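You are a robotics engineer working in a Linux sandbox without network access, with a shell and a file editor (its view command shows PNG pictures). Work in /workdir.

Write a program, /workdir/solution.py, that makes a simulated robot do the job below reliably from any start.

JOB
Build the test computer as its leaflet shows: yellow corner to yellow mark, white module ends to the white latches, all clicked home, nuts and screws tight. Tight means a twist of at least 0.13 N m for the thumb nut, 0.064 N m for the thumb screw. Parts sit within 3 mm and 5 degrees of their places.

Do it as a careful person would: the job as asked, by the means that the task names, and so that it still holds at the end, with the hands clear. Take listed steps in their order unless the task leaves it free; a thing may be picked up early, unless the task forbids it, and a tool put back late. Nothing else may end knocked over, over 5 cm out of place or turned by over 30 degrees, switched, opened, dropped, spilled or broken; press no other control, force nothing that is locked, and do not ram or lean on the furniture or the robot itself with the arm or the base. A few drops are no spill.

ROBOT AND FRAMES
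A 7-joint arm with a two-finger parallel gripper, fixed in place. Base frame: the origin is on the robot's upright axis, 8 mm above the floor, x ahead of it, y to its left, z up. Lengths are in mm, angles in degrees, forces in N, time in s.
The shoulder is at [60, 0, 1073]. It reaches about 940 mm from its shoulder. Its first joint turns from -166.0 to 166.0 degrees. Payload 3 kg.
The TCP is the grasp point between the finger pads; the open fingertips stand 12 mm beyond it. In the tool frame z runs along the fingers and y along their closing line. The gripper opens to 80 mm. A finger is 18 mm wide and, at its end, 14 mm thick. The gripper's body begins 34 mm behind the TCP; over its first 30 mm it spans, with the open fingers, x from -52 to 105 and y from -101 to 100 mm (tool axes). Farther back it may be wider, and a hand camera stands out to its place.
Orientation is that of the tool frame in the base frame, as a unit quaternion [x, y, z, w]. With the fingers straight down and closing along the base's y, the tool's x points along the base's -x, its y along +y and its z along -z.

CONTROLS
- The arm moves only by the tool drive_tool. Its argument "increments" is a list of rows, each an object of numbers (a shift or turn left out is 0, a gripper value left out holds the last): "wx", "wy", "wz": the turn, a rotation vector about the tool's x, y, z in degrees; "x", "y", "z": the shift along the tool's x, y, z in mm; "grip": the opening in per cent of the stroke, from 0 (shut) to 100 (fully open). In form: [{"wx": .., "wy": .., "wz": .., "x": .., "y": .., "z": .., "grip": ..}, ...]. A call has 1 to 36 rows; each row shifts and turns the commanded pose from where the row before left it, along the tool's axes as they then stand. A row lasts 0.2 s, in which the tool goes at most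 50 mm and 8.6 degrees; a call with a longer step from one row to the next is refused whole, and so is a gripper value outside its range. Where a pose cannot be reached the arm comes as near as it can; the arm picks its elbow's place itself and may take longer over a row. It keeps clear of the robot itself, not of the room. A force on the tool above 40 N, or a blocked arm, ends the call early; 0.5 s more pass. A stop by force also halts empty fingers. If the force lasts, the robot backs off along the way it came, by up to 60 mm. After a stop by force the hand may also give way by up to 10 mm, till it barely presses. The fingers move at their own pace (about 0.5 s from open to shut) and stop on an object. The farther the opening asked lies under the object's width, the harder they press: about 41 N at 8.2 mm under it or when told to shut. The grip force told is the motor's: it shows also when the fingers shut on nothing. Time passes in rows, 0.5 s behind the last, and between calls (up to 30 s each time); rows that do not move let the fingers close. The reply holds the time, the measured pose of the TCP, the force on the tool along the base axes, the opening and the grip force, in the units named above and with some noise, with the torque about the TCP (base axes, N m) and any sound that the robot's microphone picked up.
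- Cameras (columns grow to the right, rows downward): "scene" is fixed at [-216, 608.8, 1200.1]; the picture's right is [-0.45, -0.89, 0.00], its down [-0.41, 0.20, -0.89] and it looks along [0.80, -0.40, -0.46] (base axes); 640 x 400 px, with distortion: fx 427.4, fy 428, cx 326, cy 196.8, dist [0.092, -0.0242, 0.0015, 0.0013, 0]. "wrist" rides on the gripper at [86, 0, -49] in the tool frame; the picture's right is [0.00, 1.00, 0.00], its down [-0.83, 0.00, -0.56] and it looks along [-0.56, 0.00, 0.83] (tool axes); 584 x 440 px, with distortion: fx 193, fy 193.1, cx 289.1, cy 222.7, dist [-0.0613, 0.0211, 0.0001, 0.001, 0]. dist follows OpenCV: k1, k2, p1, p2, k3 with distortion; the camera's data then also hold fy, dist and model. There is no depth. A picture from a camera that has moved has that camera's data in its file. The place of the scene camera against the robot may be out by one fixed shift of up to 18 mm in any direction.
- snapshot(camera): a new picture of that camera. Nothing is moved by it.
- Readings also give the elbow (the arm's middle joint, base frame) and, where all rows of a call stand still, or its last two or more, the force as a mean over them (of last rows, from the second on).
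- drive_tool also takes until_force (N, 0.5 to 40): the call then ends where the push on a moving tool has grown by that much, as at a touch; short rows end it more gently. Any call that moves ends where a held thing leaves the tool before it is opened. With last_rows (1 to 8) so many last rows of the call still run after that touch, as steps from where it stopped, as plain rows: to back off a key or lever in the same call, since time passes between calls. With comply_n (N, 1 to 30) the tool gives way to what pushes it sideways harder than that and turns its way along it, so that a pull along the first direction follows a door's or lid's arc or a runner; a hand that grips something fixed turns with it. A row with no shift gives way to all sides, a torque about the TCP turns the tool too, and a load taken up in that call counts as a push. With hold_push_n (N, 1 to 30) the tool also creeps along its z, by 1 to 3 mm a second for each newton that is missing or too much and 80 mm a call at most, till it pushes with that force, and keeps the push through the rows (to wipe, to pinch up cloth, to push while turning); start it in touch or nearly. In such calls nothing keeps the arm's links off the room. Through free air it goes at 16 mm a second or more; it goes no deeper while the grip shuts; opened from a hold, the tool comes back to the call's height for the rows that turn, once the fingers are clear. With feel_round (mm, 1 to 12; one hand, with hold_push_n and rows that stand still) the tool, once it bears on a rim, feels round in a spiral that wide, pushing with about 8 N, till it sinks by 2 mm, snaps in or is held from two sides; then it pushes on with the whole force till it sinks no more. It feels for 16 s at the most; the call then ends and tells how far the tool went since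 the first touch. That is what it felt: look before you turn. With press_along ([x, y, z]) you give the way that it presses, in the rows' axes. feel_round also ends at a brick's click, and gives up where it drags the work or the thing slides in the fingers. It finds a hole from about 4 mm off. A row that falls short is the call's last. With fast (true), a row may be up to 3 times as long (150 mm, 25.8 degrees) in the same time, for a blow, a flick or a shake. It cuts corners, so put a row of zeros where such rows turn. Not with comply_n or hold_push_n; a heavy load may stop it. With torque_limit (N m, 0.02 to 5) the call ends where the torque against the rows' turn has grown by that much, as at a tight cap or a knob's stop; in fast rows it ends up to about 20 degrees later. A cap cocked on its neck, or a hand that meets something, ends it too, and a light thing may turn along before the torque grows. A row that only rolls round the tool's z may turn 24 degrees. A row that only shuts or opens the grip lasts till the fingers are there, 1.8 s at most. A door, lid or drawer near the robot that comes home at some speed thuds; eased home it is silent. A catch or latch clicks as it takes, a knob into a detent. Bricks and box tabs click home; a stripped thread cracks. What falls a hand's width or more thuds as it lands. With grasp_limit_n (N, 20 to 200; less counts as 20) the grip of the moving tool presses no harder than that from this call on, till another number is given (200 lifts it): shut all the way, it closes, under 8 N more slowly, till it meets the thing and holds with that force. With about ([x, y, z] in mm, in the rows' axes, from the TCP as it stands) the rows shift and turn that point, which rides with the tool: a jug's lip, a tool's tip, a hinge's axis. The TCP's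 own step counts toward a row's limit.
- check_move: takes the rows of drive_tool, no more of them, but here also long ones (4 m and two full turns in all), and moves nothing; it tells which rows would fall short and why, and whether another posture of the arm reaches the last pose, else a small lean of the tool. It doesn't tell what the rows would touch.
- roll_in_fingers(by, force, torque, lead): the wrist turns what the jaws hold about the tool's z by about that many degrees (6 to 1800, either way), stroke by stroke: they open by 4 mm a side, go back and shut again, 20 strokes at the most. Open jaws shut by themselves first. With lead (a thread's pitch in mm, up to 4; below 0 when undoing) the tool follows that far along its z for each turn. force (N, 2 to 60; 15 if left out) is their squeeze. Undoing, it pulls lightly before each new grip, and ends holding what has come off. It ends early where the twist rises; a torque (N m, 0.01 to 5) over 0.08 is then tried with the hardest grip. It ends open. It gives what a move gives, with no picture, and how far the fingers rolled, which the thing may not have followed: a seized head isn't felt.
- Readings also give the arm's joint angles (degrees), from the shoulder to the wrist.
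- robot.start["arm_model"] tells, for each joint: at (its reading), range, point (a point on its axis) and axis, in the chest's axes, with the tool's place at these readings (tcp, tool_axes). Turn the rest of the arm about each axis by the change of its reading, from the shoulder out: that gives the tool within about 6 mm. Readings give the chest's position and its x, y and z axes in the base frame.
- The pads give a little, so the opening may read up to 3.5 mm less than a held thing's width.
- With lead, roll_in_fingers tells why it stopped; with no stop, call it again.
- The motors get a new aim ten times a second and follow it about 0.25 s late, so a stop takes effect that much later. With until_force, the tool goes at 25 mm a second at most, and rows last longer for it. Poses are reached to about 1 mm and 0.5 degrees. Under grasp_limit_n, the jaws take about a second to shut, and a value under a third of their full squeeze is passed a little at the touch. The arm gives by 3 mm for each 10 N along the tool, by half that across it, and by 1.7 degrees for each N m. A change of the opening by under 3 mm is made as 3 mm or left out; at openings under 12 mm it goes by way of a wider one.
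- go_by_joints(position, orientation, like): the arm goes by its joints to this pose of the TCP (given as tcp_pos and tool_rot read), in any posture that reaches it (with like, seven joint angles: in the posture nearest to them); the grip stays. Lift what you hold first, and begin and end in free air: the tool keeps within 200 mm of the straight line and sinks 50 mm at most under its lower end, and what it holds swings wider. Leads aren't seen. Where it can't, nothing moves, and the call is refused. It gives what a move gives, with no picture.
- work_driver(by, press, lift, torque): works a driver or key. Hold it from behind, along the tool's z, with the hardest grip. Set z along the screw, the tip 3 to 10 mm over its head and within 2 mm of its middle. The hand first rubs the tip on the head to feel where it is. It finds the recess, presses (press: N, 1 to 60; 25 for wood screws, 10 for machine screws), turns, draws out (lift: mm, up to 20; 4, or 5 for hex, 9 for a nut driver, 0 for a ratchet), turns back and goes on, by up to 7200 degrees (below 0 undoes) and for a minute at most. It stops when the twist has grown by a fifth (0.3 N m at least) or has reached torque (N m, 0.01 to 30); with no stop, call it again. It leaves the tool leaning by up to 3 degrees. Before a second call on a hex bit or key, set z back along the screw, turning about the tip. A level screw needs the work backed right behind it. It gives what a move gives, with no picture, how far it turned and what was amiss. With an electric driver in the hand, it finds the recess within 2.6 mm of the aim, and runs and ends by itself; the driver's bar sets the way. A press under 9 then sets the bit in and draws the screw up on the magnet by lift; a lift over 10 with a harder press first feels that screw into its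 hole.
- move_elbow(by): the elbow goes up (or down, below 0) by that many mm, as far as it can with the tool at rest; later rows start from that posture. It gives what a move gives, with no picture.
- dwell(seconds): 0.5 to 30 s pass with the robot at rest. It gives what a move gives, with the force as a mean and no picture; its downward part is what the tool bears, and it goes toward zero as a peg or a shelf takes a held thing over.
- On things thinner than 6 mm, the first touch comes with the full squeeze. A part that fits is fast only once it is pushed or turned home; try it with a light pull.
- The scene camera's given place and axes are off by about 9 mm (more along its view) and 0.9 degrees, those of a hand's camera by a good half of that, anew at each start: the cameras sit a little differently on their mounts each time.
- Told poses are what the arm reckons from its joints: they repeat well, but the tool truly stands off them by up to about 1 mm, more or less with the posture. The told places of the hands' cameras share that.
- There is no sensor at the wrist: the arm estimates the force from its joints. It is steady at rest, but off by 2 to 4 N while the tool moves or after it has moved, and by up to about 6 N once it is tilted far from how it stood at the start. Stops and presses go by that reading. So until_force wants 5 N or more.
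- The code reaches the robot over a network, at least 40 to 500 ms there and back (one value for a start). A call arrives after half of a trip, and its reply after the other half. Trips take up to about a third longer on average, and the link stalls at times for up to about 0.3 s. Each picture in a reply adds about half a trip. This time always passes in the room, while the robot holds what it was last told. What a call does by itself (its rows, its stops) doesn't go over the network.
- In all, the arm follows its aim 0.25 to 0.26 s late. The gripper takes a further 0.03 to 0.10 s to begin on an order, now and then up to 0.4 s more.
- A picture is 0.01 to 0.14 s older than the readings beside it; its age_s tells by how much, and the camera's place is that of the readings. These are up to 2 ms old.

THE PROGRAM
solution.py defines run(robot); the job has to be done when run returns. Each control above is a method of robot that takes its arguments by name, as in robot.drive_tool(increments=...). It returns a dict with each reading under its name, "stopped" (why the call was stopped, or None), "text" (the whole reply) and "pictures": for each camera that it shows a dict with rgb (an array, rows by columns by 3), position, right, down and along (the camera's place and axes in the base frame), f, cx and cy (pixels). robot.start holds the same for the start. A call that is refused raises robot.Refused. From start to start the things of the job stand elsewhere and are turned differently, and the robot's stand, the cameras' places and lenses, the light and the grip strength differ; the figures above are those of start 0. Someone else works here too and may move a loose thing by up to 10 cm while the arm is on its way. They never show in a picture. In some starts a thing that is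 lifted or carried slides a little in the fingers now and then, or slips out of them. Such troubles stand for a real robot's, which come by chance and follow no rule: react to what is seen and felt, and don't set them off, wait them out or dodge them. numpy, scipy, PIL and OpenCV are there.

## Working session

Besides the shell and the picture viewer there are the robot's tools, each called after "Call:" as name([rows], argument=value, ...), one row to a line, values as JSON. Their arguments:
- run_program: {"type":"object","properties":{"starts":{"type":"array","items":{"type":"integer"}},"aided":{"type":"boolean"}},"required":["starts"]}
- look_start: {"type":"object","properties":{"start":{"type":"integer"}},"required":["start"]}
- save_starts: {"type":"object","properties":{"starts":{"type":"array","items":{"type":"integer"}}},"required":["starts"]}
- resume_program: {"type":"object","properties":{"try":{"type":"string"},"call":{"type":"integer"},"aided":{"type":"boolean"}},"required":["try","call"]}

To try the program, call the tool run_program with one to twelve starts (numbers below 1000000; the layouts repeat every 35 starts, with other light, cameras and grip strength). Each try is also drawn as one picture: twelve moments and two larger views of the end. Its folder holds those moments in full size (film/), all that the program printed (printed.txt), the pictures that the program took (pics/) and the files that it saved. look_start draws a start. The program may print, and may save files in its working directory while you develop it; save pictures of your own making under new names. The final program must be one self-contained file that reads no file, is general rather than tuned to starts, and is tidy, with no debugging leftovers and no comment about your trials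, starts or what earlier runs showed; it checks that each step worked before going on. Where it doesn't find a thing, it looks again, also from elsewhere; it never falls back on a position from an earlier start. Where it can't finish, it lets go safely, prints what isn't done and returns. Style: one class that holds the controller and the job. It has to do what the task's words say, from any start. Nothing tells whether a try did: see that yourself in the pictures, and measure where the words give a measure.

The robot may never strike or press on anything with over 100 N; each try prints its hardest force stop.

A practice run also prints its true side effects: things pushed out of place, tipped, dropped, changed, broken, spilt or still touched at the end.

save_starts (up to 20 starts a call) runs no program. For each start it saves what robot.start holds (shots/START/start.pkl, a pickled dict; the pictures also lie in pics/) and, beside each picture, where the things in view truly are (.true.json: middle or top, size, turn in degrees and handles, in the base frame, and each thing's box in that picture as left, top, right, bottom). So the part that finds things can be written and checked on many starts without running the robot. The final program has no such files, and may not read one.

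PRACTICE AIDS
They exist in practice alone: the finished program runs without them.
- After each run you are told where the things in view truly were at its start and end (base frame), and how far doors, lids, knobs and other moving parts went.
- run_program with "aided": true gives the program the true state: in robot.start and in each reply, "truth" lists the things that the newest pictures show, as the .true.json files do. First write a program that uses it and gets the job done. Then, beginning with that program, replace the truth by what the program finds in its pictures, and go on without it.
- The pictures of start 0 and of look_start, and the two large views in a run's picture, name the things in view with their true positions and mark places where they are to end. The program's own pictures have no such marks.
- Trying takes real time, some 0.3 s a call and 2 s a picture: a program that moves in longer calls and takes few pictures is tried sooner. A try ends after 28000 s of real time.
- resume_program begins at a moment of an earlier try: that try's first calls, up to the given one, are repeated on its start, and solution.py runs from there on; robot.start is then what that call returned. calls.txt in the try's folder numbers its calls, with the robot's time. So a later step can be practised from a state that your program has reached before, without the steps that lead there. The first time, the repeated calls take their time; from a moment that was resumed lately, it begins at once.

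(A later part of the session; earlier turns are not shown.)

```bash
cd /workdir && cat src/a_geom.py src/b_vision.py
```

```text
"""Builds the test computer: processor, heat sink, nuts, fan, modules, cards, screws, boot stick.

Lengths are in mm, angles in degrees unless a name says otherwise. A pose is a 4 x 4 matrix.
"""
import contextlib
import itertools
from types import SimpleNamespace as Record

import cv2
import numpy as np
from scipy import ndimage
from scipy.spatial.transform import Rotation

cv2.setNumThreads(1)


# ---------------------------------------------------------------- poses

X, Y, Z = np.eye(3)


def pose(rotation=None, position=(0, 0, 0)):
    out = np.eye(4)
    if rotation is not None:
        out[:3, :3] = rotation
    out[:3, 3] = position
    return out


def shift(x=0.0, y=0.0, z=0.0):
    return pose(None, (x, y, z))


def turn(axis, degrees):
    return pose(cv2.Rodrigues(np.radians(float(degrees)) * np.asarray(axis, float))[0])


def inverse(frame):
    return pose(frame[:3, :3].T, -frame[:3, :3].T @ frame[:3, 3])


def carry(frame, points):
    return np.asarray(points, float) @ frame[:3, :3].T + frame[:3, 3]


def nudge(step):
    """The pose for a shift (first three values) and a rotation vector in radians (last three)."""
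    return pose(cv2.Rodrigues(np.array(step[3:], float))[0], step[:3])


def step_of(frame):
    return np.r_[frame[:3, 3], Rotation.from_matrix(frame[:3, :3]).as_rotvec()]


def adjoint(frame):
    """Converts small motions from the axes of a pose to those that it is given in."""
    out = np.zeros((6, 6))
    out[:3, :3] = out[3:, 3:] = frame[:3, :3]
    out[:3, 3:] = np.cross(frame[:3, 3], frame[:3, :3].T).T
    return out


def apart(first, second):
    """Distance and angle between two poses."""
    cosine = (np.sum(first[:3, :3] * second[:3, :3]) - 1) / 2
    return norm(first[:3, 3] - second[:3, 3]), np.degrees(np.arccos(np.clip(cosine, -1, 1)))


def between(first, second, share):
    spin = step_of(inverse(first) @ second)[3:]
    return pose(first[:3, :3] @ cv2.Rodrigues(spin * share)[0],
                first[:3, 3] + share * (second[:3, 3] - first[:3, 3]))


def norm(vectors):
    return np.sqrt(np.einsum("...k,...k", vectors, vectors))


def unit(vectors):
    return vectors / np.maximum(norm(vectors), 1e-9)[..., None]


def heading(vector):
    return np.degrees(np.arctan2(vector[1], vector[0]))


def axes_from(z, x):
    """The rotation with this z axis whose x axis is nearest to x."""
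    z = unit(np.asarray(z, float))
    y = unit(np.cross(z, x))
    return np.column_stack([np.cross(y, z), y, z])


# ---------------------------------------------------------------- cameras

def make_view(picture):
    """A picture with its camera's data; its image holds the colours and their local contrast."""
    axes = np.column_stack([picture[name] for name in ("right", "down", "along")])
    told = pose(Rotation.from_matrix(axes).as_matrix(), picture["position"])
    smooth = cv2.GaussianBlur(np.asarray(picture["rgb"], np.float32), (0, 0), 0.6)
    grey = np.log(smooth.mean(2) + 12)
    detail = np.abs(cv2.GaussianBlur(grey, (0, 0), 0.6) - cv2.GaussianBlur(grey, (0, 0), 2.0))
    image = (np.dstack([smooth, 100 * cv2.GaussianBlur(detail, (0, 0), 1.2)]) * 200).astype(np.uint16)
    return Record(image=image, size=np.array(image.shape[1::-1]), told=told, eye=told, cover=None,
                  gains=np.float32(0.55 / 200 / np.median(smooth)),
                  focal=np.array([picture["f"], picture.get("fy", picture["f"])]),
                  centre=np.array([picture["cx"], picture["cy"]]),
                  lens=[float(value) for value in picture.get("dist", np.zeros(5))])


def distort(lens, x, y):
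    r2 = np.minimum(x * x + y * y, 4.0)
    gain = 1 + r2 * (lens[0] + r2 * (lens[1] + r2 * lens[4])) + 2 * lens[2] * y + 2 * lens[3] * x
    return x * gain + lens[3] * r2, y * gain + lens[2] * r2


def to_pixels(view, local):
    """Pixels of points that are given in the camera's frame."""
    x, y, depth = local[..., 0], local[..., 1], local[..., 2]
    scale = 1 / np.maximum(depth, 0.1 * (np.abs(x) + np.abs(y)) + 1e-3)
    pixels = np.empty(local.shape[:-1] + (2,), local.dtype)
    for axis, flat in enumerate(distort(view.lens, x * scale, y * scale)):
        pixels[..., axis] = flat * float(view.focal[axis]) + float(view.centre[axis])
    return pixels


def project(view, points):
    return to_pixels(view, carry(inverse(view.eye), points))


def rays(view, pixels):
    wanted = (np.asarray(pixels, float) - view.centre) / view.focal
    flat = wanted.copy()
    for _ in range(12):
        flat += 0.8 * (wanted - np.stack(distort(view.lens, flat[..., 0], flat[..., 1]), axis=-1))
    return unit(np.concatenate([flat, np.ones_like(flat[..., :1])], axis=-1)) @ view.eye[:3, :3].T


def on_level(view, pixels, height):
    way, eye = rays(view, pixels), view.eye[:3, 3]
    return eye + way * ((height - eye[2]) / np.minimum(way[..., 2:], -1e-3))


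def sample(image, pixels, manner=cv2.INTER_LINEAR):
    """Looks an image up at an array of pixels; zero outside the image."""
    flat = np.asarray(pixels, np.float32).reshape(1, -1, 2)
    values = [cv2.remap(image, flat[:, k:k + 30000], None, manner)[0] for k in range(0, flat.shape[1], 30000)]
    return np.concatenate(values or [image[0, :0]]).reshape(np.shape(pixels)[:-1] + image.shape[2:])


def all_pixels(view, stride):
    return np.stack(np.meshgrid(*(np.arange(0, size, stride) for size in view.size)), axis=-1)


def free_range(view, pixels):
    """How far the camera sees past the hand at these pixels; zero outside the picture."""
    cover = np.full(view.size[::-1] // 2, 1e6, np.float32) if view.cover is None else view.cover
    return sample(cover, pixels / 2, cv2.INTER_NEAREST)
from a_geom import *  # DEV
# ---------------------------------------------------------------- colours

# Hue range in degrees and saturation range of each paint, after white balance.
HUES = {"teal": (152, 190, 0.30, 1.2), "green": (80, 154, 0.15, 1.2), "yellow": (33, 62, 0.42, 1.2),
        "red": (-9, 13, 0.48, 1.2), "orange": (14, 32, 0.56, 1.2), "copper": (9, 29, 0.40, 0.85),
        "blue": (208, 240, 0.35, 1.2), "pink": (-28, 4, 0.17, 0.52)}
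PAINTS = list(HUES) + ["nickel", "white", "black", "metal", "fins", "any"]
BEYOND = len(PAINTS)


def ramp(values, edge, width):
    """From 0 to 1 as the values pass an edge; from 1 to 0 if the width is negative."""
    return np.minimum(np.maximum(values * (1 / width) + (0.5 - edge / width), 0), 1)


def colours(view, pixels):
    """Hue, saturation, lightness and local contrast at these pixels; the bench's lightness is about 0.55."""
    return tones(sample(view.image, pixels), view.gains)


def tones(values, gains):
    out = np.empty((4,) + values.shape[:-1], np.float32)
    if values.size:
        balanced = (values[..., :3] * gains + 0.02).astype(np.float32).reshape(1, -1, 3)
        out[:3] = cv2.cvtColor(balanced, cv2.COLOR_RGB2HSV)[0].T.reshape(out[:3].shape)
        out[3] = values[..., 3] / 20000
    return out


def likeness(colour, paint):
    """From 0 to 1, how much colours look like a paint."""
    hue, strength, light, _ = colour
    if paint in HUES:
        low, high, weakest, strongest = HUES[paint]
        off = np.abs(hue - (low + high) / 2 % 360)
        return (ramp(np.minimum(off, 360 - off), (high - low) / 2, -8) * ramp(strength, weakest, 0.14)
                * ramp(strength, strongest, -0.14) * ramp(light * strength, 0.03, 0.03))
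    if paint == "nickel":
        return ramp(strength, 0.26, -0.16) * ramp(light, 0.17, 0.14)
    if paint == "white":
        return ramp(strength, 0.3, -0.2) * ramp(light, 0.33, 0.25)
    if paint == "black":
        return ramp(light, 0.42, -0.2) * ramp(light * strength, 0.1, -0.08)
    if paint in ("metal", "fins"):
        return 0.4 + 0.6 * ramp(strength, 0.3, -0.25)
    return np.full_like(hue, 0.8)


def showing(colour, paint):
    """Like likeness, but the smooth grey of the bench does not pass for metal or for any paint."""
    _, strength, light, contrast = colour
    like = likeness(colour, paint)
    if paint == "nickel":
        like *= ramp(contrast, 0.018, 0.024)
    if paint in ("metal", "fins", "any"):
        odd = 0.55 * ramp(light, 0.42, -0.1) if paint == "fins" else ramp(strength, 0.22, 0.1)
        like *= np.maximum(np.maximum(ramp(contrast, 0.035, 0.04), ramp(light, 0.8, 0.15)), odd)
    return like


def evidence(colour, paint):
    """From -1 to 1, whether colours are those of a part with that paint; about 0 where it is dark."""
    like = showing(colour, paint)
    if paint in HUES:
        like = np.maximum(like, 0.42 * ramp(colour[2], 0.24, -0.12))
    return (2 * like - 1) * (paint != "any")


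# ---------------------------------------------------------------- shapes

def block(x, y, z, paint, edges=True):
    """A box from its ranges along the axes; a single number is a width about zero."""
    low, high = np.array([(-s / 2, s / 2) if np.isscalar(s) else sorted(s) for s in (x, y, z)], float).T
    return Record(low=low, high=high, paint=PAINTS.index(paint), round=False, edges=edges)


def rod(x, y, diameter, z, paint, edges=True):
    """A cylinder along z."""
    solid = block(about(x, diameter), about(y, diameter), z, paint, edges)
    solid.round = True
    return solid


def about(middle, width):
    return middle - width / 2, middle + width / 2


def make_shape(solids, spacing=2.5):
    """Gathers solids into arrays, with sample points along their edges."""
    shape = Record(solids=solids, spacing=spacing, **{name: np.array([getattr(solid, name) for solid in solids])
                                                      for name in ("low", "high", "paint", "round")})
    rows = []
    for index, solid in enumerate(solids):
        size = solid.high - solid.low
        counts = np.clip(size / spacing, 1, 24).astype(int)
        shares = [(np.arange(count) + 0.5) / count for count in counts]
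        if solid.edges and solid.round:
            for angle in np.linspace(0, 2 * np.pi, max(8, 3 * counts[0]), endpoint=False):
                cos, sin = np.cos(angle), np.sin(angle)
                rows += [(index, 0.5 + cos / 2, 0.5 + sin / 2, end, -sin, cos, 0, 0) for end in (0, 1)]
            rows += [(index, 0.5, 0.5, share, 0, 0, 1, side)
                     for share in shares[2] for side in (-1, 1) if size[2] > 1.5]
        elif solid.edges:
            for axis, first, second in itertools.product(np.flatnonzero(size > 1.5), (0, 1), (0, 1)):
                rows += [(index, *np.roll([share, first, second], axis), *np.eye(3)[axis], 0)
                         for share in shares[axis]]
    rows = np.array(rows).reshape(-1, 8)
    shape.owner, shape.share, shape.tangent, shape.flank = (
        rows[:, 0].astype(int), rows[:, 1:4], rows[:, 4:7], rows[:, 7])
    shape.middle = (shape.low.min(0) + shape.high.max(0)) / 2
    shape.size = shape.high.max(0) - shape.low.min(0)
    return shape


def cast(shape, eye, ways, grow=0.0):
    """Rays from one point in the shape's frame: distance, solid and face axis of their first hits."""
    middle, half = (shape.low + shape.high) / 2 - eye, (shape.high - shape.low) / 2 + grow
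    solid, ray = np.nonzero((middle @ ways.T) ** 2 > (norm(middle) ** 2 - norm(half) ** 2)[:, None])
    way, middle, half = ways.T[:, ray] + 1e-9, middle.T[:, solid], half.T[:, solid]
    centre, span = middle / way, half / np.abs(way)
    curved = np.flatnonzero(shape.round[solid])
    if len(curved):
        (dx, dy), (x, y) = way[:2, curved], middle[:2, curved]
        flat = dx * dx + dy * dy
        inside = half[0, curved] ** 2 * flat - (x * dy - y * dx) ** 2
        centre[:2, curved] = (x * dx + y * dy) / flat
        span[:2, curved] = np.copysign(np.sqrt(np.abs(inside)), inside) / flat
    enter, leave = centre - span, centre + span
    distance = np.maximum(np.maximum(enter[0], enter[1]), enter[2])
    hits = np.flatnonzero((distance < np.minimum(np.minimum(leave[0], leave[1]), leave[2])) & (distance > 0))
    hits = hits[np.argsort(-distance[hits], kind="stable")]
    first, which, face = np.full(len(ways), 1e6), np.full(len(ways), -1), np.full(len(ways), -1)
    first[ray[hits]], which[ray[hits]], face[ray[hits]] = distance[hits], solid[hits], enter[:, hits].argmax(0)
    return first, which, face


def screen(shape, frame):
    """A shape at a pose, as something that may hide other things."""
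    return Record(shape=shape, back=inverse(frame), ball=(*carry(frame, shape.middle), norm(shape.size) / 2))


def in_sight(view, points, screens, grow=1.0, slack=3.0):
    """Which points lie in the picture with neither the hand nor one of the screens before them."""
    pixels, eye = project(view, points), view.eye[:3, 3]
    lengths = norm(points - eye)
    inside = (pixels > 4) & (pixels < view.size - 5)
    seen = inside[:, 0] & inside[:, 1] & (free_range(view, pixels) > lengths - 3)
    if screens and seen.any():
        ways = (points - eye) / lengths[:, None]
        balls = np.array([each.ball for each in screens])
        middles = balls[:, :3] - eye
        near = (middles @ ways.T) ** 2 > (norm(middles) ** 2 - (balls[:, 3] + grow) ** 2)[:, None]
        for k in np.flatnonzero(near.any(1)):
            index = np.flatnonzero(seen & near[k])
            shape, back = screens[k].shape, screens[k].back
            ends = carry(back, np.vstack([eye, points[index] - slack * ways[index]])).T - shape.middle[:, None]
            if np.all(np.maximum(ends.min(1), -ends.max(1)) < shape.size / 2 + grow):
                first = cast(shape, carry(back, eye), ways[index] @ back[:3, :3].T, grow)[0]
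                seen[index] = first > lengths[index] - slack
    return seen


def cover_of(view, shape, frame):
    """For every second pixel, how far away a shape lies there."""
    ways = rays(view, all_pixels(view, 2)) @ frame[:3, :3]
    eye = carry(inverse(frame), view.eye[:3, 3])
    ranges = [cast(shape, eye, part, 0.5)[0] for part in np.array_split(ways.reshape(-1, 3), 10)]
    return np.concatenate(ranges).reshape(ways.shape[:2]).astype(np.float32)


# ---------------------------------------------------------------- fitting shapes to pictures

def edge_points(shape, eye):
    low, size = shape.low[shape.owner], (shape.high - shape.low)[shape.owner]
    points = low + size * shape.share
    toward = eye[:2] - points[:, :2]
    swing = np.arccos(np.minimum(size[:, 0] / 2 / np.maximum(norm(toward), 1e-6), 1))
    angle = np.arctan2(toward[:, 1], toward[:, 0]) + shape.flank * swing
    points[:, :2] += (np.abs(shape.flank) * size[:, 0] / 2)[:, None] * np.c_[np.cos(angle), np.sin(angle)]
    return points


def visible_edges(view, shape, frame, screens=()):
    """The edge points of a shape that the view should show, with the paints on their two sides."""
    eye = carry(inverse(frame), view.eye[:3, 3])
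    points = edge_points(shape, eye)
    index = np.flatnonzero(cast(shape, eye, unit(points - eye), -0.02)[0] > norm(points - eye) - 0.3)
    index = index[in_sight(view, carry(frame, points[index]), screens)]
    points, tangent = points[index], shape.tangent[index]
    way = unit(points - eye)
    across = unit(np.cross(tangent, way))
    sides = [cast(shape, eye, unit(way + side * across * 0.9 / view.focal[0])) for side in (-1, 1)]
    paints = np.array([np.where(side[1] < 0, BEYOND, shape.paint[side[1]]) for side in sides])
    crease = paints[0] == paints[1]
    keep = (~crease | (sides[0][2] != sides[1][2])) & (norm(np.cross(tangent, way)) > 0.2)
    pixels = project(view, carry(frame, points))
    along = unit(project(view, carry(frame, points + 0.1 * tangent)) - pixels)
    normal = np.c_[-along[:, 1], along[:, 0]]
    normal *= np.sign(np.sum(normal * (project(view, carry(frame, points + 0.1 * across)) - pixels), 1))[:, None]
    return Record(index=index[keep], points=points[keep], pixels=pixels[keep], normal=normal[keep],
                  paints=paints[:, keep], crease=crease[keep])


def match_edges(view, edges, reach):
    """Seeks each edge along its normal; adds how far off it lies, in pixels, and how well it shows."""
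    steps = np.arange(-np.ceil(reach) - 2, np.ceil(reach) + 2.1, 0.5)
    lines = edges.pixels[:, None] + edges.normal[:, None] * steps[:, None]
    sideways = (edges.normal[:, ::-1] * (0.7, -0.7))[:, None]
    values = sum(sample(view.image, lines + side * sideways) * np.float32(0.5) for side in (-1, 1))
    colour = tones(values, view.gains)
    change = (values[:, 4:-2, :3] - values[:, 2:-4, :3]) * view.gains
    slope = np.sqrt(np.abs(1.5 * norm(change) ** 2 - 3.5 * (change @ np.full(3, 1 / 3)) ** 2))
    slope *= 0.7 / (0.2 + colour[2].mean(1, keepdims=True))
    warm = np.any(edges.paints == PAINTS.index("nickel"), axis=0) & ~edges.crease
    warmth = np.log(values[warm, :, :3] + 800) @ (1, -0.5, -0.5)
    slope[warm] = np.hypot(0.7 * slope[warm], 2.0 * (warmth[:, 4:-2] - warmth[:, 2:-4]))
    fits = np.ones((2,) + slope.shape)
    for paint in np.unique(edges.paints[edges.paints < BEYOND]):
        for side, near in ((0, np.s_[:-6]), (1, np.s_[6:])):
            rows = edges.paints[side] == paint
            fits[side, rows] = 0.12 + 0.88 * likeness(colour[:, rows, near], PAINTS[paint])
            if paint < len(HUES):
                rows = (edges.paints[side] == BEYOND) & (edges.paints[1 - side] == paint)
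                fits[side, rows] = 1 - 0.6 * likeness(colour[:, rows, near], PAINTS[paint])
    peak = (slope[:, 1:-1] >= slope[:, :-2]) & (slope[:, 1:-1] > slope[:, 2:])
    clear = np.maximum(slope - 0.006, 0)
    quality = (clear / (clear + 0.025) * fits[0] * fits[1])[:, 1:-1] * peak
    best = np.argmax(quality * np.exp(-0.5 * (steps[4:-4] / reach) ** 2), axis=1)
    row = np.arange(len(best))
    before, top, after = (slope[row, best + k] for k in range(3))
    edges.offset = steps[4:-4][best] + 0.25 * np.clip((after - before) / (2 * top - before - after + 1e-9), -1, 1)
    edges.quality = quality[row, best]
    return edges


def edge_rows(view, frame, edges):
    """How the edge offsets change with a small motion of the shape in its own frame."""
    seen = inverse(view.eye) @ frame
    base = to_pixels(view, carry(seen, edges.points))
    slide = np.column_stack([np.sum((to_pixels(view, carry(seen, edges.points + 0.01 * axis)) - base)
                                    * edges.normal, 1) / 0.01 for axis in np.eye(3)])
    return np.hstack([slide, np.cross(edges.points, slide)])


def edge_weights(edges, misses, reach):
    scale = max(0.45, 0.35 * reach)
    return edges.quality * np.where(edges.crease, 0.4, 1.0) / (1 + (misses / scale) ** 2) ** 2


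def spread(shift_mm, turn_degrees):
    """Standard deviations of a pose along and about three axes."""
    return np.r_[np.ones(3) * shift_mm, np.radians(np.ones(3) * turn_degrees)]


def solve_edges(found, rows, reach, doubt, gone):
    """The step that brings matched edges together, heedless of outliers, and the share that then fit."""
    edges = Record(**{name: np.concatenate([getattr(each, name) for each in found])
                      for name in ("offset", "quality", "crease")})
    step = np.zeros(len(doubt))
    if len(rows) < 8:
        return step, 0.0
    for width in (3, 1.5, 1, 1):
        weights = edge_weights(edges, edges.offset - rows @ step, reach * width)
        step = np.linalg.solve((rows.T * weights) @ rows + np.diag(doubt ** -2.0),
                               (rows.T * weights) @ edges.offset - gone / doubt ** 2)
    close = edges.quality * np.exp(-0.5 * ((edges.offset - rows @ step) / 0.7) ** 2)
    return step, np.average(close, weights=np.where(edges.crease, 0.2, 1.0))


def fit_shape(views, shape, frame, doubt, anchor=None, reaches=(8, 5, 3, 2, 2), screens=(), expected=None):
    """Moves a shape till its edges lie on those of the views.

    doubt tells how far it may move from the expected pose, along and about the anchor's axes.
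    Returns the pose and a score from 0 to 1.
    """
    expected = frame if expected is None else expected
    anchor = pose(None, carry(expected, shape.middle)) if anchor is None else anchor
    local = inverse(expected) @ anchor
    score = 0.0
    for reach in reaches:
        found = [match_edges(view, visible_edges(view, shape, frame, screens), reach) for view in views]
        rows = np.vstack([edge_rows(view, frame, each) for view, each in zip(views, found)]) @ adjoint(local)
        step, score = solve_edges(found, rows, reach, doubt, step_of(inverse(anchor) @ frame @ local))
        frame = frame @ local @ nudge(step) @ inverse(local)
    return frame, score


def skin(shape, spacing):
    """Points on the outer faces of a shape, with their normals, paints and areas."""
    rows = []
    for solid in shape.solids:
        size, middle = solid.high - solid.low, (solid.high + solid.low) / 2
        counts = np.maximum(np.round(size / spacing), 1).astype(int)
        lines = [solid.low[k] + size[k] * (np.arange(counts[k]) + 0.5) / counts[k] for k in range(3)]
        for axis, side in itertools.product((2,) if solid.round else range(3), (-1, 1)):
            level = [middle[axis] + side * size[axis] / 2]
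            area = np.prod(np.delete(size / counts, axis))
            rows += [(*point, *(side * np.eye(3)[axis]), solid.paint, area)
                     for point in itertools.product(*lines[:axis], level, *lines[axis + 1:])
                     if not solid.round or norm(point[:2] - middle[:2]) < size[0] / 2]
        around = max(6, 3 * counts[0]) if solid.round else 0
        for angle in np.linspace(0, 2 * np.pi, around, endpoint=False):
            out = np.array([np.cos(angle), np.sin(angle)])
            rows += [(*(middle[:2] + out * size[0] / 2), z, *out, 0, solid.paint,
                      np.pi * size[0] * size[2] / around / counts[2]) for z in lines[2]]
    rows = np.array(rows)
    rows = rows[distance_to(shape, rows[:, :3] + 0.03 * rows[:, 3:6]) > 0.01]
    return Record(points=rows[:, :3], normals=rows[:, 3:6], paint=rows[:, 6].astype(int), area=rows[:, 7])


def distance_to(shape, points):
    """Signed distances of points, given in the shape's frame, from its surface."""
    half = (shape.high - shape.low) / 2
    off = np.abs(points[:, None] - (shape.high + shape.low) / 2)
    over = off - half
    over[:, shape.round, 0] = norm(off[:, shape.round, :2]) - half[shape.round, 0]
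    over[:, shape.round, 1] = -1e3
    return (norm(np.maximum(over, 0)) + np.minimum(over.max(2), 0)).min(1)


def outline(shape):
    """Points along all edges of a shape."""
    if not hasattr(shape, "outline"):
        points = []
        for solid in shape.solids:
            size, middle = solid.high - solid.low, (solid.high + solid.low) / 2
            lines = [np.linspace(solid.low[k], solid.high[k], int(size[k] / shape.spacing) + 2) for k in range(3)]
            if solid.round:
                points += [(*(middle[:2] + size[0] / 2 * np.array([np.cos(angle), np.sin(angle)])), z)
                           for angle in np.arange(12) * np.pi / 6 for z in (*lines[2][:-1:3], solid.high[2])]
            else:
                ends = list(zip(solid.low, solid.high))
                for axis in range(3):
                    points += itertools.product(*ends[:axis], lines[axis], *ends[axis + 1:])
        shape.outline = np.unique(np.round(points, 1), axis=0)
    return shape.outline


def gap(first, first_frame, second, second_frame, limit):
    """The distance between two shapes, or the limit if that is less."""
    reach = (norm(first.size) + norm(second.size)) / 2
    if norm(carry(first_frame, first.middle) - carry(second_frame, second.middle)) < reach + limit:
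        relative = inverse(first_frame) @ second_frame
        for shape, other, frame in ((first, second, relative), (second, first, inverse(relative))):
            points = carry(frame, outline(other))
            near = np.all(np.abs(points - shape.middle) < shape.size / 2 + limit, axis=1)
            if near.any():
                limit = min(limit, distance_to(shape, points[near]).min())
    return limit


def blobs(mask, least):
    """The middles of a mask's connected regions, the largest first."""
    _, _, stats, middles = cv2.connectedComponentsWithStats(mask.astype(np.uint8))
    areas = stats[:, cv2.CC_STAT_AREA]
    return [middles[k] for k in 1 + np.argsort(-areas[1:]) if areas[k] >= least]


def fit_mount(views, shape, frame, error, reaches):
    """Fits the camera's error on its mount together with the pose of a level shape seen from all round."""
    doubt = np.r_[spread(30, (0.03, 0.03, 5)), spread(8, 1)]
    score = 0.0
    for reach in reaches:
        found, rows = [], []
        for view in views:
            view.eye = view.told @ error
            found.append(match_edges(view, visible_edges(view, shape, frame), reach))
            own = edge_rows(view, frame, found[-1])
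            rows.append(np.hstack([own, -own @ adjoint(inverse(frame) @ view.eye)]))
        level = pose(turn(Z, heading(frame[:, 0]))[:3, :3], frame[:3, 3])
        step, score = solve_edges(found, np.vstack(rows), reach, doubt,
                                  np.r_[step_of(inverse(level) @ frame), step_of(error)])
        frame, error = frame @ nudge(step[:6]), error @ nudge(step[6:])
    for view in views:
        view.eye = view.told @ error
    return frame, error, score


DIRECTIONS = unit(np.array([way for way in itertools.product(range(-2, 3), repeat=3) if np.abs(way).max() == 2]))


def patches(shape):
    """A coarse skin, with the directions from which each of its points can be seen."""
    if not hasattr(shape, "patches"):
        sides = np.sort(shape.size)
        shape.patches = faces = skin(shape, np.sqrt(sides[2] * (sides[1] + sides[0]) / 130))
        large = faces.area > 0.08 * np.median(faces.area)
        for name, values in list(vars(faces).items()):
            setattr(faces, name, values[large])
        eyes = shape.middle + DIRECTIONS * 8 * sides[2]
        faces.open = np.array([(faces.normals @ way < 0.05) | (
            cast(shape, eye, unit(faces.points - eye))[0] > norm(faces.points - eye) - 0.2)
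            for way, eye in zip(DIRECTIONS, eyes)])
    return shape.patches


def exposed(view, shape, frames, screens=()):
    """For each of many poses, the pixels of a shape's patches and the areas with which the view shows them."""
    faces, seen = patches(shape), inverse(view.eye) @ frames
    ways = -unit(np.einsum("kji,kj->ki", seen[:, :3, :3], seen[:, :3, 3]) + shape.middle)
    shown = np.maximum(ways @ faces.normals.T, 0) * faces.area * faces.open[np.argmax(ways @ DIRECTIONS.T, 1)]
    local = np.float32(seen[:, :3, :3] @ faces.points.T + seen[:, :3, 3:]).transpose(0, 2, 1)
    pixels = to_pixels(view, local)
    if screens:
        return pixels, shown * in_sight(view, carry(view.eye, local.reshape(-1, 3)), screens).reshape(shown.shape)
    return pixels, shown * (free_range(view, pixels) > 1.1 * local[..., 2])


def agreement(views, shape, frames, screens=()):
    """For each of many poses, how well the views show the shape's paints there: in all, and from -1 to 1."""
    paints = patches(shape).paint
    total, count = np.zeros(len(frames)), np.zeros(len(frames))
    for view in views:
        pixels, shown = exposed(view, shape, frames, screens)
        for paint in np.unique(paints):
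            rows, columns = np.nonzero((paints == paint) & (shown > 0))
            votes = evidence(colours(view, pixels[rows, columns]), PAINTS[paint]) * shown[rows, columns]
            total += np.bincount(rows, votes, len(frames))
        count += shown.sum(1)
    return total, total / np.maximum(count, 1e-6)


def search_shape(views, shape, frames, doubt, rounds=9, keep=4):
    """Improves the best of many guessed poses by random steps; returns them with their agreement."""
    chance = np.random.default_rng(0)
    frames = np.array(frames)
    totals = np.concatenate([agreement(views, shape, frames[k:k + 200])[0] for k in range(0, len(frames), 200)])
    leaders = []
    for frame in frames[np.argsort(-totals)[:150]]:
        if len(leaders) < keep and all(apart(frame, other)[1] > 35 or apart(frame, other)[0] > 40
                                       for other in leaders):
            leaders.append(frame)
    found = []
    for frame in leaders:
        for scale in np.geomspace(1, 0.12, rounds):
            steps = chance.normal(size=(48, 6)) * doubt * scale
            steps[0] = 0
            middle = pose(None, carry(frame, shape.middle))
            tried = middle @ np.array([nudge(step) for step in steps]) @ inverse(middle) @ frame
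            best = np.argsort(-agreement(views, shape, tried)[0])[:5]
            frame = middle @ nudge(np.average(steps[best], 0, (6, 4, 3, 2, 1))) @ inverse(middle) @ frame
        total, share = agreement(views, shape, frame[None])
        found.append(Record(frame=frame, total=total[0], share=share[0]))
    return sorted(found, key=lambda each: -each.total)
```

```bash
cd /workdir && cat src/c_models.py src/d_finding.py
```

```text
from b_vision import *  # DEV
# ---------------------------------------------------------------- the kit

# The board's frame: origin in the middle of its top face, y toward the screw rail, z up.
BENCH = -21.6
SOCKET = (55.0, -5.0, 4.0)
SINK_SEAT = (55.0, -5.0, 8.4)
FAN_SEAT = (55.0, -5.0, 44.4)
STUDS = [(55.0, -57.0), (55.0, 47.0)]
STUD_TOP = 28.7
MODULE_SLOTS = [(x, -5.0, 3.0) for x in (-7.0, 117.0, -29.0, 139.0)]
CARD_SLOTS = {"sound card": (-138.0, 45.0, 3.0), "network card": (-98.0, 45.0, 3.0),
              "graphics card": (-58.0, 45.0, 3.0)}
SCREW_HOLES = [(x, 135.0) for x in (-138.0, -98.0, -58.0)]
RACK_SLOTS = {"sound card": (-45.0, 0.0, 6.0), "network card": (0.0, 0.0, 6.0), "graphics card": (45.0, 0.0, 6.0)}
RAIL_TOP = 70.5
PORT = (55.0, -100.0, 3.0)


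def corners(middle, inner, leg, z):
    """Four black angles round a rectangle with the half widths inner."""
    solids = []
    for signs in itertools.product((-1, 1), repeat=2):
        near, far, end = (np.array(middle[:2]) + np.multiply(signs, np.add(inner, k)) for k in (0, 2.4, -leg))
        solids += [block((near[0], far[0]), (end[1], far[1]), z, "black"),
                   block((end[0], far[0]), (near[1], far[1]), z, "black")]
    return solids


def board_shape():
    solids = [block(329.8, (-131.8, 149.7), (BENCH, -10.7), "black"), block(305, 244, (-1.6, 0), "teal"),
              block(about(SOCKET[0], 44.1), about(SOCKET[1], 44.1), (0, 0.4), "white"),
              block(about(SOCKET[0], 30), about(SOCKET[1], 30), (2.8, 3.2), "yellow"),
              block(about(PORT[0], 16.2), about(PORT[1], 8.6), (0, 14.1), "metal"),
              block((88, 140), (-116.1, -105.8), (0, 11.4), "white"), rod(-62, -62, 20, (0, 3.2), "metal"),
              block((-128.7, -87.8), (-92, -52), (0, 8.6), "metal"), block((5, 102), (79, 86), (0, 8), "any", False),
              block((-160, -36), (126.1, 143.9), (58.5, RAIL_TOP), "black")]
    solids += corners(SOCKET, (19.3, 19.3), 7, (0.4, 5.5))
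    solids += [block(about(x, 8), (126.1, 143.9), (-10.7, 58.5), "black") for x in (-156, -40)]
    solids += [rod(x, y, 4.2, (RAIL_TOP, RAIL_TOP + 0.05), "any") for x, y in SCREW_HOLES]
    solids += [block(x, (98, 122), (0, top), "metal") for x, top in (
        ((0, 16), 27.3), ((22, 40), 29.3), ((48, 78), 12.4), ((86, 102), 27.3), ((110, 140), 15.4))]
    for name, (x, y, _) in CARD_SLOTS.items():
        solids.append(block(about(x, 8.8), about(y, 94.8), (0, 9.9), "red" if name == "graphics card" else "white"))
    for x, y, _ in MODULE_SLOTS:
        solids += [block(about(x, 8.4), about(y, 143.6), (0, 9.7), "black"),
                   block(about(x, 7), (-81.9, -76.8), (0, 12.8), "white")]
    for x, y in STUDS:
        solids += [rod(x, y, 9, (0, 11.1), "metal"), rod(x, y, 4.8, (11.1, STUD_TOP), "metal")]
    return make_shape(solids, 4)


def card_shape(paint, end, top, *extras):
    """Origin in the middle of the gold edge, y toward the bracket, z up."""
    return make_shape([block(1.6, (end, 77), (7, top), paint), block(1.7, 84, (0, 7), "yellow"),
                       block(17.8, (77, 78.5), (9, 69), "metal"), block(17.8, (78.5, 98.3), (67.5, 69), "metal"),
                       rod(0, 89.8, 6, (69, 69.05), "any"), block((-7.8, -0.8), (60.6, 77), (21.5, 39), "metal"), *extras])


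def sink_shape():
    solids = [block(78, 56, (5.5, 36), "fins"), block(21.5, 124, (4, 6.4), "fins"),
              block(36, 36, (0, 5.5), "metal", False)]
    solids += [rod(0, y, 6, (6.4, 6.45), "black") for y in (-52, 52)]
    return make_shape(solids + corners((0, 0), (30.4, 25.4), 7, (36, 41)))


SHAPES = {
    "board": board_shape(),
    "processor": make_shape([block(37.5, 37.5, (0, 1.1), "green"), block(32.5, 32.5, (1.1, 4.2), "white")] + [
        block((-18.8, -18.8 + side), (-18.8, -8.8 - side), (1.3, 4.4), "yellow", False) for side in (2, 5, 8)], 2),
    "heat sink": sink_shape(),
    "thumb nut": make_shape([rod(0, 0, 11.8, (0, 16.2), "metal"), rod(0, 0, 17.7, (16.2, 30), "yellow")], 1.5),
    "cooler fan": make_shape([block(60, 50, (0, 15.3), "black"), rod(0, 0, 44, (15.3, 15.6), "copper")]),
    "memory module": make_shape([block(6, (-52.5, 66.3), (7, 38), "blue"), block(6, (-66.3, -52.5), (7, 15), "blue"),
                                 block(6.3, (-66.4, -52.5), (15, 38), "white"), block(1.4, 133, (0, 7), "any", False)]),
    "sound card": card_shape("yellow", -58, 59),
    "network card": card_shape("green", -48, 52.9),
    "graphics card": card_shape("red", -70, 63, block((-12.8, -0.8), (-61.5, 51.6), (14.3, 56.8), "red")),
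    "thumb screw": make_shape([rod(0, 0, 3.2, (0, 7.3), "nickel"), rod(0, 0, 6.4, (7.3, 13.2), "nickel"),
                               rod(0, 0, 13.8, (13.2, 25), "nickel")], 1.2),
    "boot stick": make_shape([block(17.1, 8.2, (12, 44.4), "orange"), block(12, 4.5, (0, 12), "metal")], 2),
    "processor stand": make_shape([block(44, 44, (0, 3.3), "pink"), block(22, 22, (3.3, 13), "pink")]),
    "stick stand": make_shape([block(40, 30, (0, 14), "pink")]),
    "module tray": make_shape([block(104, 145, (0, 12.8), "pink")], 4),
    "card rack": make_shape([block(135.2, 96.2, (0, 12.8), "pink"), block((33, 40.6), 80, (12.8, 19), "pink")] + [
        block(about(x, 2.7), 85.6, (12.8, 12.85), "any") for x, _, _ in RACK_SLOTS.values()], 4),
    "screw stand": make_shape([block(107.5, 29.8, (0, 10.8), "pink")] + [
        rod(x, 0, 3.8, (10.8, 10.85), "any") for x in (-38, 0, 38)]),
    "label feeder": make_shape([block(119, (-49.5, 59), (0, 73.2), "black"), block(90, (-83.3, -8), (74.8, 75.4), "white")], 6),
    "leaflet": make_shape([block(420, (0, 1.4), (0, 297), "white"), block(410, (1.4, 90), (5, 290), "any", False)], 10),
    "bench": make_shape([block((x, x + 200), (0, 700), (-0.5, 0), "any") for x in range(-600, 600, 200)], 8),
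    "backdrop": make_shape([block(1800, (0, 100), (0, 300), "any", False)], 25),
    "flanks": make_shape([block((side * 490, side * 1100), (0, 100), (0, 300), "any", False) for side in (-1, 1)], 25),
    "other work": make_shape([block(x, y, (0, top), "any", False) for x, y, top in (
        ((492, 540), (92, 175), 20), ((525, 540), (-170, -95), 32), ((540, 1100), (-195, 400), 45),
        ((-570, -1100), (-195, 400), 55))], 25),
    "pedestal": make_shape([block((-230, 140), 320, (-600, -330), "any", False), rod(0, 0, 210, (-330, 80), "any", False)], 25),
    "joint": make_shape([rod(0, 0, 150, 130, "any", False)], 60),
}
BACKDROP = shift(0, 250, BENCH) @ turn(X, -26.8)
FRONT_EDGE = shift(0, -195, BENCH)
CRUISE = 115.0


# ---------------------------------------------------------------- the robot's build

def hand_shape(opening, cache={}):
    """Fingers, body, camera and wrist as boxes in the tool frame."""
    half = round(opening) / 2
    if half not in cache:
        solids = [block(width, (side * (half + inner), side * (half + outer)), z, "any", False)
                  for side in (-1, 1) for width, inner, outer, z in (
                      (18, 0, 14.5, (4, 12)), (18.5, 0, 16.5, (-1, 4)), (19, 0, 18.5, (-6, -1)),
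                      (20, 3, 22, (-15, -6)), (21, 3, 26.5, (-34, -15)))]
        solids += [block(x, y, z, "any", False) for x, y, z in (
            (40, 202, (-52, -34)), (52, 204, (-75, -52)), (64, 208, (-126, -75)), ((-53, -20), 36, (-86, -42)),
            ((20, 80), 12, (-92, -56)), ((70, 106), 28, (-72, -34)), ((-85, -10), (-85, -10), (-150, -103)))]
        cache[half] = make_shape(solids + [rod(0, 0, 96, (-262, -100), "any", False)], 60)
    return cache[half]


UPPER_ARM, FOREARM, ELBOW_OFFSET, WRIST_OFFSET, HAND_LENGTH = 316.0, 384.0, 82.5, 88.0, 207.0


def postures(tool, shoulder, limits):
    """The arm's postures for a tool pose, over a range of angles of its last joint."""
    last = np.radians(np.tile(np.arange(limits[6, 0] + 2, limits[6, 1], 3.0), 2))[:, None]
    branch = np.repeat([[1], [-1]], len(last) // 2, axis=0)
    x, y, z = tool[:3, :3].T
    outward, axis6 = np.sin(last) * y - np.cos(last) * x, np.sin(last) * x + np.cos(last) * y
    wrist = tool[:3, 3] - shoulder - HAND_LENGTH * z - WRIST_OFFSET * outward
    a, b = 2 * (UPPER_ARM * FOREARM - ELBOW_OFFSET ** 2), 2 * ELBOW_OFFSET * (UPPER_ARM + FOREARM)
    stretch = (norm(wrist) ** 2 - UPPER_ARM ** 2 - FOREARM ** 2 - 2 * ELBOW_OFFSET ** 2) / np.hypot(a, b)
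    bend = (np.arctan2(b, a) + np.arccos(np.clip(stretch, -1, 1)))[:, None]
    along = UPPER_ARM * np.cos(bend) + ELBOW_OFFSET * np.sin(bend) + FOREARM
    across = ELBOW_OFFSET * (np.cos(bend) - 1) - UPPER_ARM * np.sin(bend)
    flat = wrist - axis6 * np.sum(wrist * axis6, 1, keepdims=True)
    cosine = along / norm(flat)[:, None]
    axis5 = cosine * unit(flat) + branch * np.sqrt(np.maximum(1 - cosine ** 2, 0)) * np.cross(axis6, unit(flat))
    inward = (wrist - along * axis5) / across
    axis4, axis3 = np.cross(axis5, inward), np.cos(bend) * axis5 - np.sin(bend) * inward

    def angle(first, second, axis):
        return np.arctan2(np.sum(np.cross(first, second) * axis, 1), np.sum(first * second, 1))

    axis2 = unit(np.cross(Z, axis3))
    axis2 *= np.where(np.sum(axis2 * axis4, 1) < 0, -1, 1)[:, None]
    joints = np.degrees(np.column_stack([
        np.arctan2(-axis2[:, 0], axis2[:, 1]), angle(Z, axis3, axis2), angle(axis2, axis4, axis3), bend,
        angle(axis4, axis6, axis5), (angle(axis5, z, axis6) + 1.5) % (2 * np.pi) - 1.5, last]))
    slack = np.minimum(joints - limits[:, 0], limits[:, 1] - joints).min(1)
    real = (np.abs(stretch) < 1) & (np.abs(cosine[:, 0]) < 1) & (slack > 0)
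    swivel = np.degrees(angle(unit(np.cross(Z, wrist)), axis4, unit(wrist)))
    elbow = UPPER_ARM * axis3 + ELBOW_OFFSET * np.cross(axis4, axis3)
    return Record(joints=joints[real], slack=slack[real], swivel=swivel[real],
                  wrist=wrist[real] + shoulder, elbow=elbow[real] + shoulder)


DOWNWARD = pose(np.diag([-1.0, 1.0, -1.0]))


def from_polar(shoulder, values):
    """The tool pose for bearing, radius, height, sideward and inward lean, and roll."""
    bearing, radius, height, sideward, inward, roll = values
    return (shift(*shoulder[:2]) @ turn(Z, bearing) @ nudge([radius, 0, height, *np.radians([sideward, inward, 0])])
            @ DOWNWARD @ turn(Z, roll))


def to_polar(shoulder, tool, joints):
    """The reverse of from_polar, with the roll counted as the wrist's joints count it."""
    place = tool[:3, 3] - shoulder
    z = turn(Z, -heading(place))[:3, :3] @ tool[:3, 2]
    lean = unit(np.cross(z, Z)) * np.degrees(np.arccos(np.clip(-z[2], -1, 1)))
    roll = joints[6] + joints[4] * np.cos(np.radians(joints[5]))
    values = np.array([heading(place), norm(place[:2]), tool[2, 3], lean[0], lean[1], roll])
    values[5] += heading((inverse(from_polar(shoulder, values)) @ tool)[:, 0])
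    return values


def subdivide(poses, stride, swing=7.8):
    """Evenly spaced poses from the first of the given ones through the others."""
    steps = []
    for start, end in zip(poses, poses[1:]):
        count = max(1, int(np.ceil(max(np.divide(apart(start, end), (stride, swing))))))
        steps += [between(start, end, (k + 1) / count) for k in range(count)]
    return steps
# ---------------------------------------------------------------- finding things

def joined(members):
    """One shape from kinds and their offsets."""
    return make_shape([Record(**{**vars(solid), "low": solid.low + offset, "high": solid.high + offset})
                       for kind, offset in members for solid in SHAPES[kind].solids], 3)


GROUPS = {"modules in their tray": [("module tray", (0, 0, 0))] + [("memory module", (x, 0, 6)) for x in (-39, -13, 13, 39)],
          "processor on its stand": [("processor stand", (0, 0, 0)), ("processor", (0, 0, 13))],
          "stick in its stand": [("stick stand", (0, 0, 0)), ("boot stick", (0, 0, 5))]}
SHAPES.update({name: joined(members) for name, members in GROUPS.items()})


def resting(kind, *tilts):
    """The poses in which a thing with these tilts touches a level at zero, under its middle."""
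    frames = [tilt @ shift(*-SHAPES[kind].middle) for tilt in tilts or [np.eye(4)]]
    return [shift(z=-carry(frame, outline(SHAPES[kind]))[:, 2].min()) @ frame for frame in frames]


def traits(kind, paint, radius, usual, *tilts):
    """How a thing is found: as a spot of a paint and radius, in a resting pose, with about the usual merit."""
    return kind, Record(paint=paint, radius=radius, usual=usual, rests=resting(kind, *tilts))


UPRIGHT, ON_HEAD, FLAT = np.eye(4), turn(X, 180), (turn(Y, 90), turn(Y, -90))
CARD_TILTS = (UPRIGHT, *FLAT, turn(Y, 55), turn(Y, -55))
TRAITS = dict([
    traits("label feeder", "black", 35, 0.2), traits("modules in their tray", "blue", 35, 0.1),
    traits("stick in its stand", "orange", 6, 0.18), traits("cooler fan", "copper", 14, 0.3),
    traits("screw stand", "pink", 14, 0.45), traits("card rack", "pink", 35, 0.25),
    traits("graphics card", "red", 20, 0.16, *CARD_TILTS), traits("sound card", "yellow", 20, 0.19, *CARD_TILTS),
    traits("network card", "green", 18, 0.11, *CARD_TILTS), traits("processor on its stand", "any", 16, 0.08),
    traits("heat sink", "fins", 22, 0.13), traits("thumb nut", "yellow", 6, 0.18, FLAT[0], UPRIGHT, ON_HEAD),
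    traits("thumb screw", "nickel", 6, 0.17, FLAT[0]), traits("processor", "any", 16, 0.1),
    traits("memory module", "blue", 16, 0.11, UPRIGHT, *FLAT),
    traits("boot stick", "orange", 7, 0.18, turn(X, 90), turn(Y, 90), ON_HEAD)])
STOCK = ["label feeder", "modules in their tray", "stick in its stand", "cooler fan", "screw stand", "graphics card",
         "card rack", "sound card", "network card", "processor on its stand", "heat sink"] + 2 * ["thumb nut"] + 3 * ["thumb screw"]
NESTED = [{"card rack", kind} for kind in CARD_SLOTS] + [
    {"module tray", "memory module"}, {"stick stand", "boot stick"}, {"screw stand", "thumb screw"}]
STANDS = ["card rack", "module tray", "screw stand", "stick stand", "processor stand"]
LEVEL = (1e-3, 1e-3)


def sharpness(view, points):
    """How well a view shows these places on the bench: best from near and from straight above."""
    toward = view.eye[:3, 3] - points
    return (toward[..., 2] / norm(toward)) ** 3 * (200 / norm(toward)) ** 2


def best_views(views, kind, place, screens):
    count = 5 if kind in CARD_SLOTS else 3
    ring = place + np.array([Z / 2, X, -X, Y, -Y]) * (TRAITS[kind].radius + 6)
    worth = [sharpness(view, place) * np.mean(in_sight(view, ring, screens)) ** 2 for view in views]
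    return [views[k] for k in np.argsort(worth)[::-1][:count] if worth[k] > 0.08 * max(worth)]


def spots(views, kind, grid, screens):
    """Places of a level grid (3 mm wide) where the views show a thing's paint and none of the screens."""
    trait = TRAITS[kind]
    points = grid.reshape(-1, 3) + Z * carry(trait.rests[0], SHAPES[kind].middle)[2] * 1.3
    weights, values = np.zeros((2, len(views), len(points)), np.float32)
    for view, weight, value in zip(views, weights, values):
        sharp = sharpness(view, points)
        index = np.flatnonzero(sharp > 0.03)
        pixels = project(view, points[index])
        weight[index] = sharp[index] ** (0.3 if kind in CARD_SLOTS else 1) * (free_range(view, pixels) > 500)
        value[index] = showing(colours(view, pixels), trait.paint)
    hot = np.sum(weights * values, 0) > 0.1 * np.sum(weights, 0)
    for view, weight in zip(views, weights):
        index = np.flatnonzero(hot & (weight > 0))
        weight[index] *= in_sight(view, points[index], screens, 3.0, 0.5)
    votes = (hot * np.sum(weights * values, 0) / (np.sum(weights, 0) + 0.08)).reshape(grid.shape[:2])
    votes, around = (cv2.GaussianBlur(votes, (0, 0), trait.radius / share) for share in (4.5, 1.5))
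    votes -= around * (trait.paint in ("nickel", "any"))
    peaks = np.flatnonzero((votes == ndimage.maximum_filter(votes, 2 * (trait.radius // 3) + 5)) & (votes > 0.08))
    return points[peaks[np.argsort(-votes.ravel()[peaks])]]


def surroundings(views, shape, frame, paint, screens):
    """The share of a band round a shape's outline that shows a paint; on other things it counts half."""
    values = []
    for view in views:
        middle = carry(frame, shape.middle)
        facing = pose(axes_from(middle - view.eye[:3, 3], view.eye[:3, 0]), middle)
        points = carry(frame, outline(shape))
        ways = carry(facing, [(np.cos(angle), np.sin(angle), 0) for angle in np.arange(24) * np.pi / 12]) - middle
        corners = points[np.argmax(points @ ways.T, axis=0)] + 9 * ways
        band = np.vstack([corners + share * (np.roll(corners, 1, axis=0) - corners) for share in (0, 0.25, 0.5, 0.75)])
        band = band[free_range(view, project(view, band)) > 500]
        bare = in_sight(view, band, screens, 3.0, -90.0)
        values.append(showing(colours(view, project(view, band)), paint) * np.where(bare, 1, 0.5))
    return np.sum(np.concatenate(values)) / (sum(map(len, values)) + 10)


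def telling_views(views, shape, frame, screens):
    """The views that show most of a shape, the best first."""
    worth = []
    for view in views:
        toward = view.eye[:3, 3] - carry(frame, shape.middle)
        worth.append(exposed(view, shape, frame[None], screens)[1].sum() * toward[2] / norm(toward) ** 3)
    return [views[k] for k in np.argsort(worth)[::-1] if worth[k] > 0.12 * max(max(worth), 1e-9)]


def judge(views, kind, frame, doubt, screens, reaches=(5, 3, 2, 1.5)):
    """Fits a thing from a guessed pose; a merit of about 1 tells that its edges and paints then agree."""
    shape, trait = SHAPES[kind], TRAITS[kind]
    views = telling_views(views, shape, frame, screens)[:7]
    if not views:
        return Record(frame=frame, merit=0.0)
    frame, score = fit_shape(views[:4], shape, frame, doubt, reaches=reaches, screens=screens)
    share = agreement(views, shape, frame[None], screens)[1][0]
    spill = surroundings(views[:3], shape, frame, trait.paint, screens)
    return Record(frame=frame, merit=score * ((0.5 + share / 2) * (1 - spill)) ** 2 / trait.usual)


def leeway(kind, askew=False):
    """How far a resting thing may be from a guessed pose."""
    size = SHAPES[kind].size.max()
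    if kind in CARD_SLOTS or (kind == "memory module" and askew):
        return spread((8, 8, 3), (6, 6, 8))
    return spread(size / 10, 8) if askew else spread((size / 14, size / 14, 0.4), (*LEVEL, 8))


def twins(kind, frame):
    """Poses in which a thing looks much the same."""
    flips, middle = [], SHAPES[kind].middle
    if kind in CARD_SLOTS:
        flips, middle = [turn(axis, 180) for axis in (X, Y, Z)], (SHAPES[kind].low[0] + SHAPES[kind].high[0]) / 2
    elif "processor" in kind:
        flips = [turn(Z, angle) for angle in (90, 180, 270)]
    elif kind in ("heat sink", "cooler fan"):
        flips = [turn(Z, 90)] + [shift(*5 * way) for way in (X, -X, Y, -Y)]
    elif "module" in kind:
        flips = [turn(Z, 180)]
    return [frame @ shift(*middle) @ flip @ shift(*-middle) for flip in flips]


def identify(views, kind, place, level, doubt, screens):
    """The best pose for a thing that rests on a level near a place."""
    size, span = SHAPES[kind].size.max(), TRAITS[kind].radius // 17
    offsets = list(itertools.product(np.arange(-span, span + 1) * 21, repeat=2))
    found, chosen = [], best_views(views, kind, place, screens)
    for rest in TRAITS[kind].rests:
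        turned = [turn(Z, yaw) @ rest for yaw in range(0, 360, 15)]
        guesses = [shift(place[0] + x, place[1] + y, level + 5 * (doubt[2] > 1)) @ each
                   for each in turned for x, y in offsets]
        found += search_shape(chosen, SHAPES[kind], guesses, doubt, keep=7 if size < 30 else 3)
    found = [judge(views, kind, each.frame, doubt, screens) for each in sorted(found, key=lambda each: -each.share)[:7 if size < 30 else 5]]
    best = max(found, key=lambda each: each.merit)
    if best.merit > 0.15:
        found += [judge(views, kind, frame, doubt, screens, (8, 5, 3, 2, 1.5))
                  for frame in [best.frame] + twins(kind, best.frame)]
    return max(found, key=lambda each: each.merit)
```

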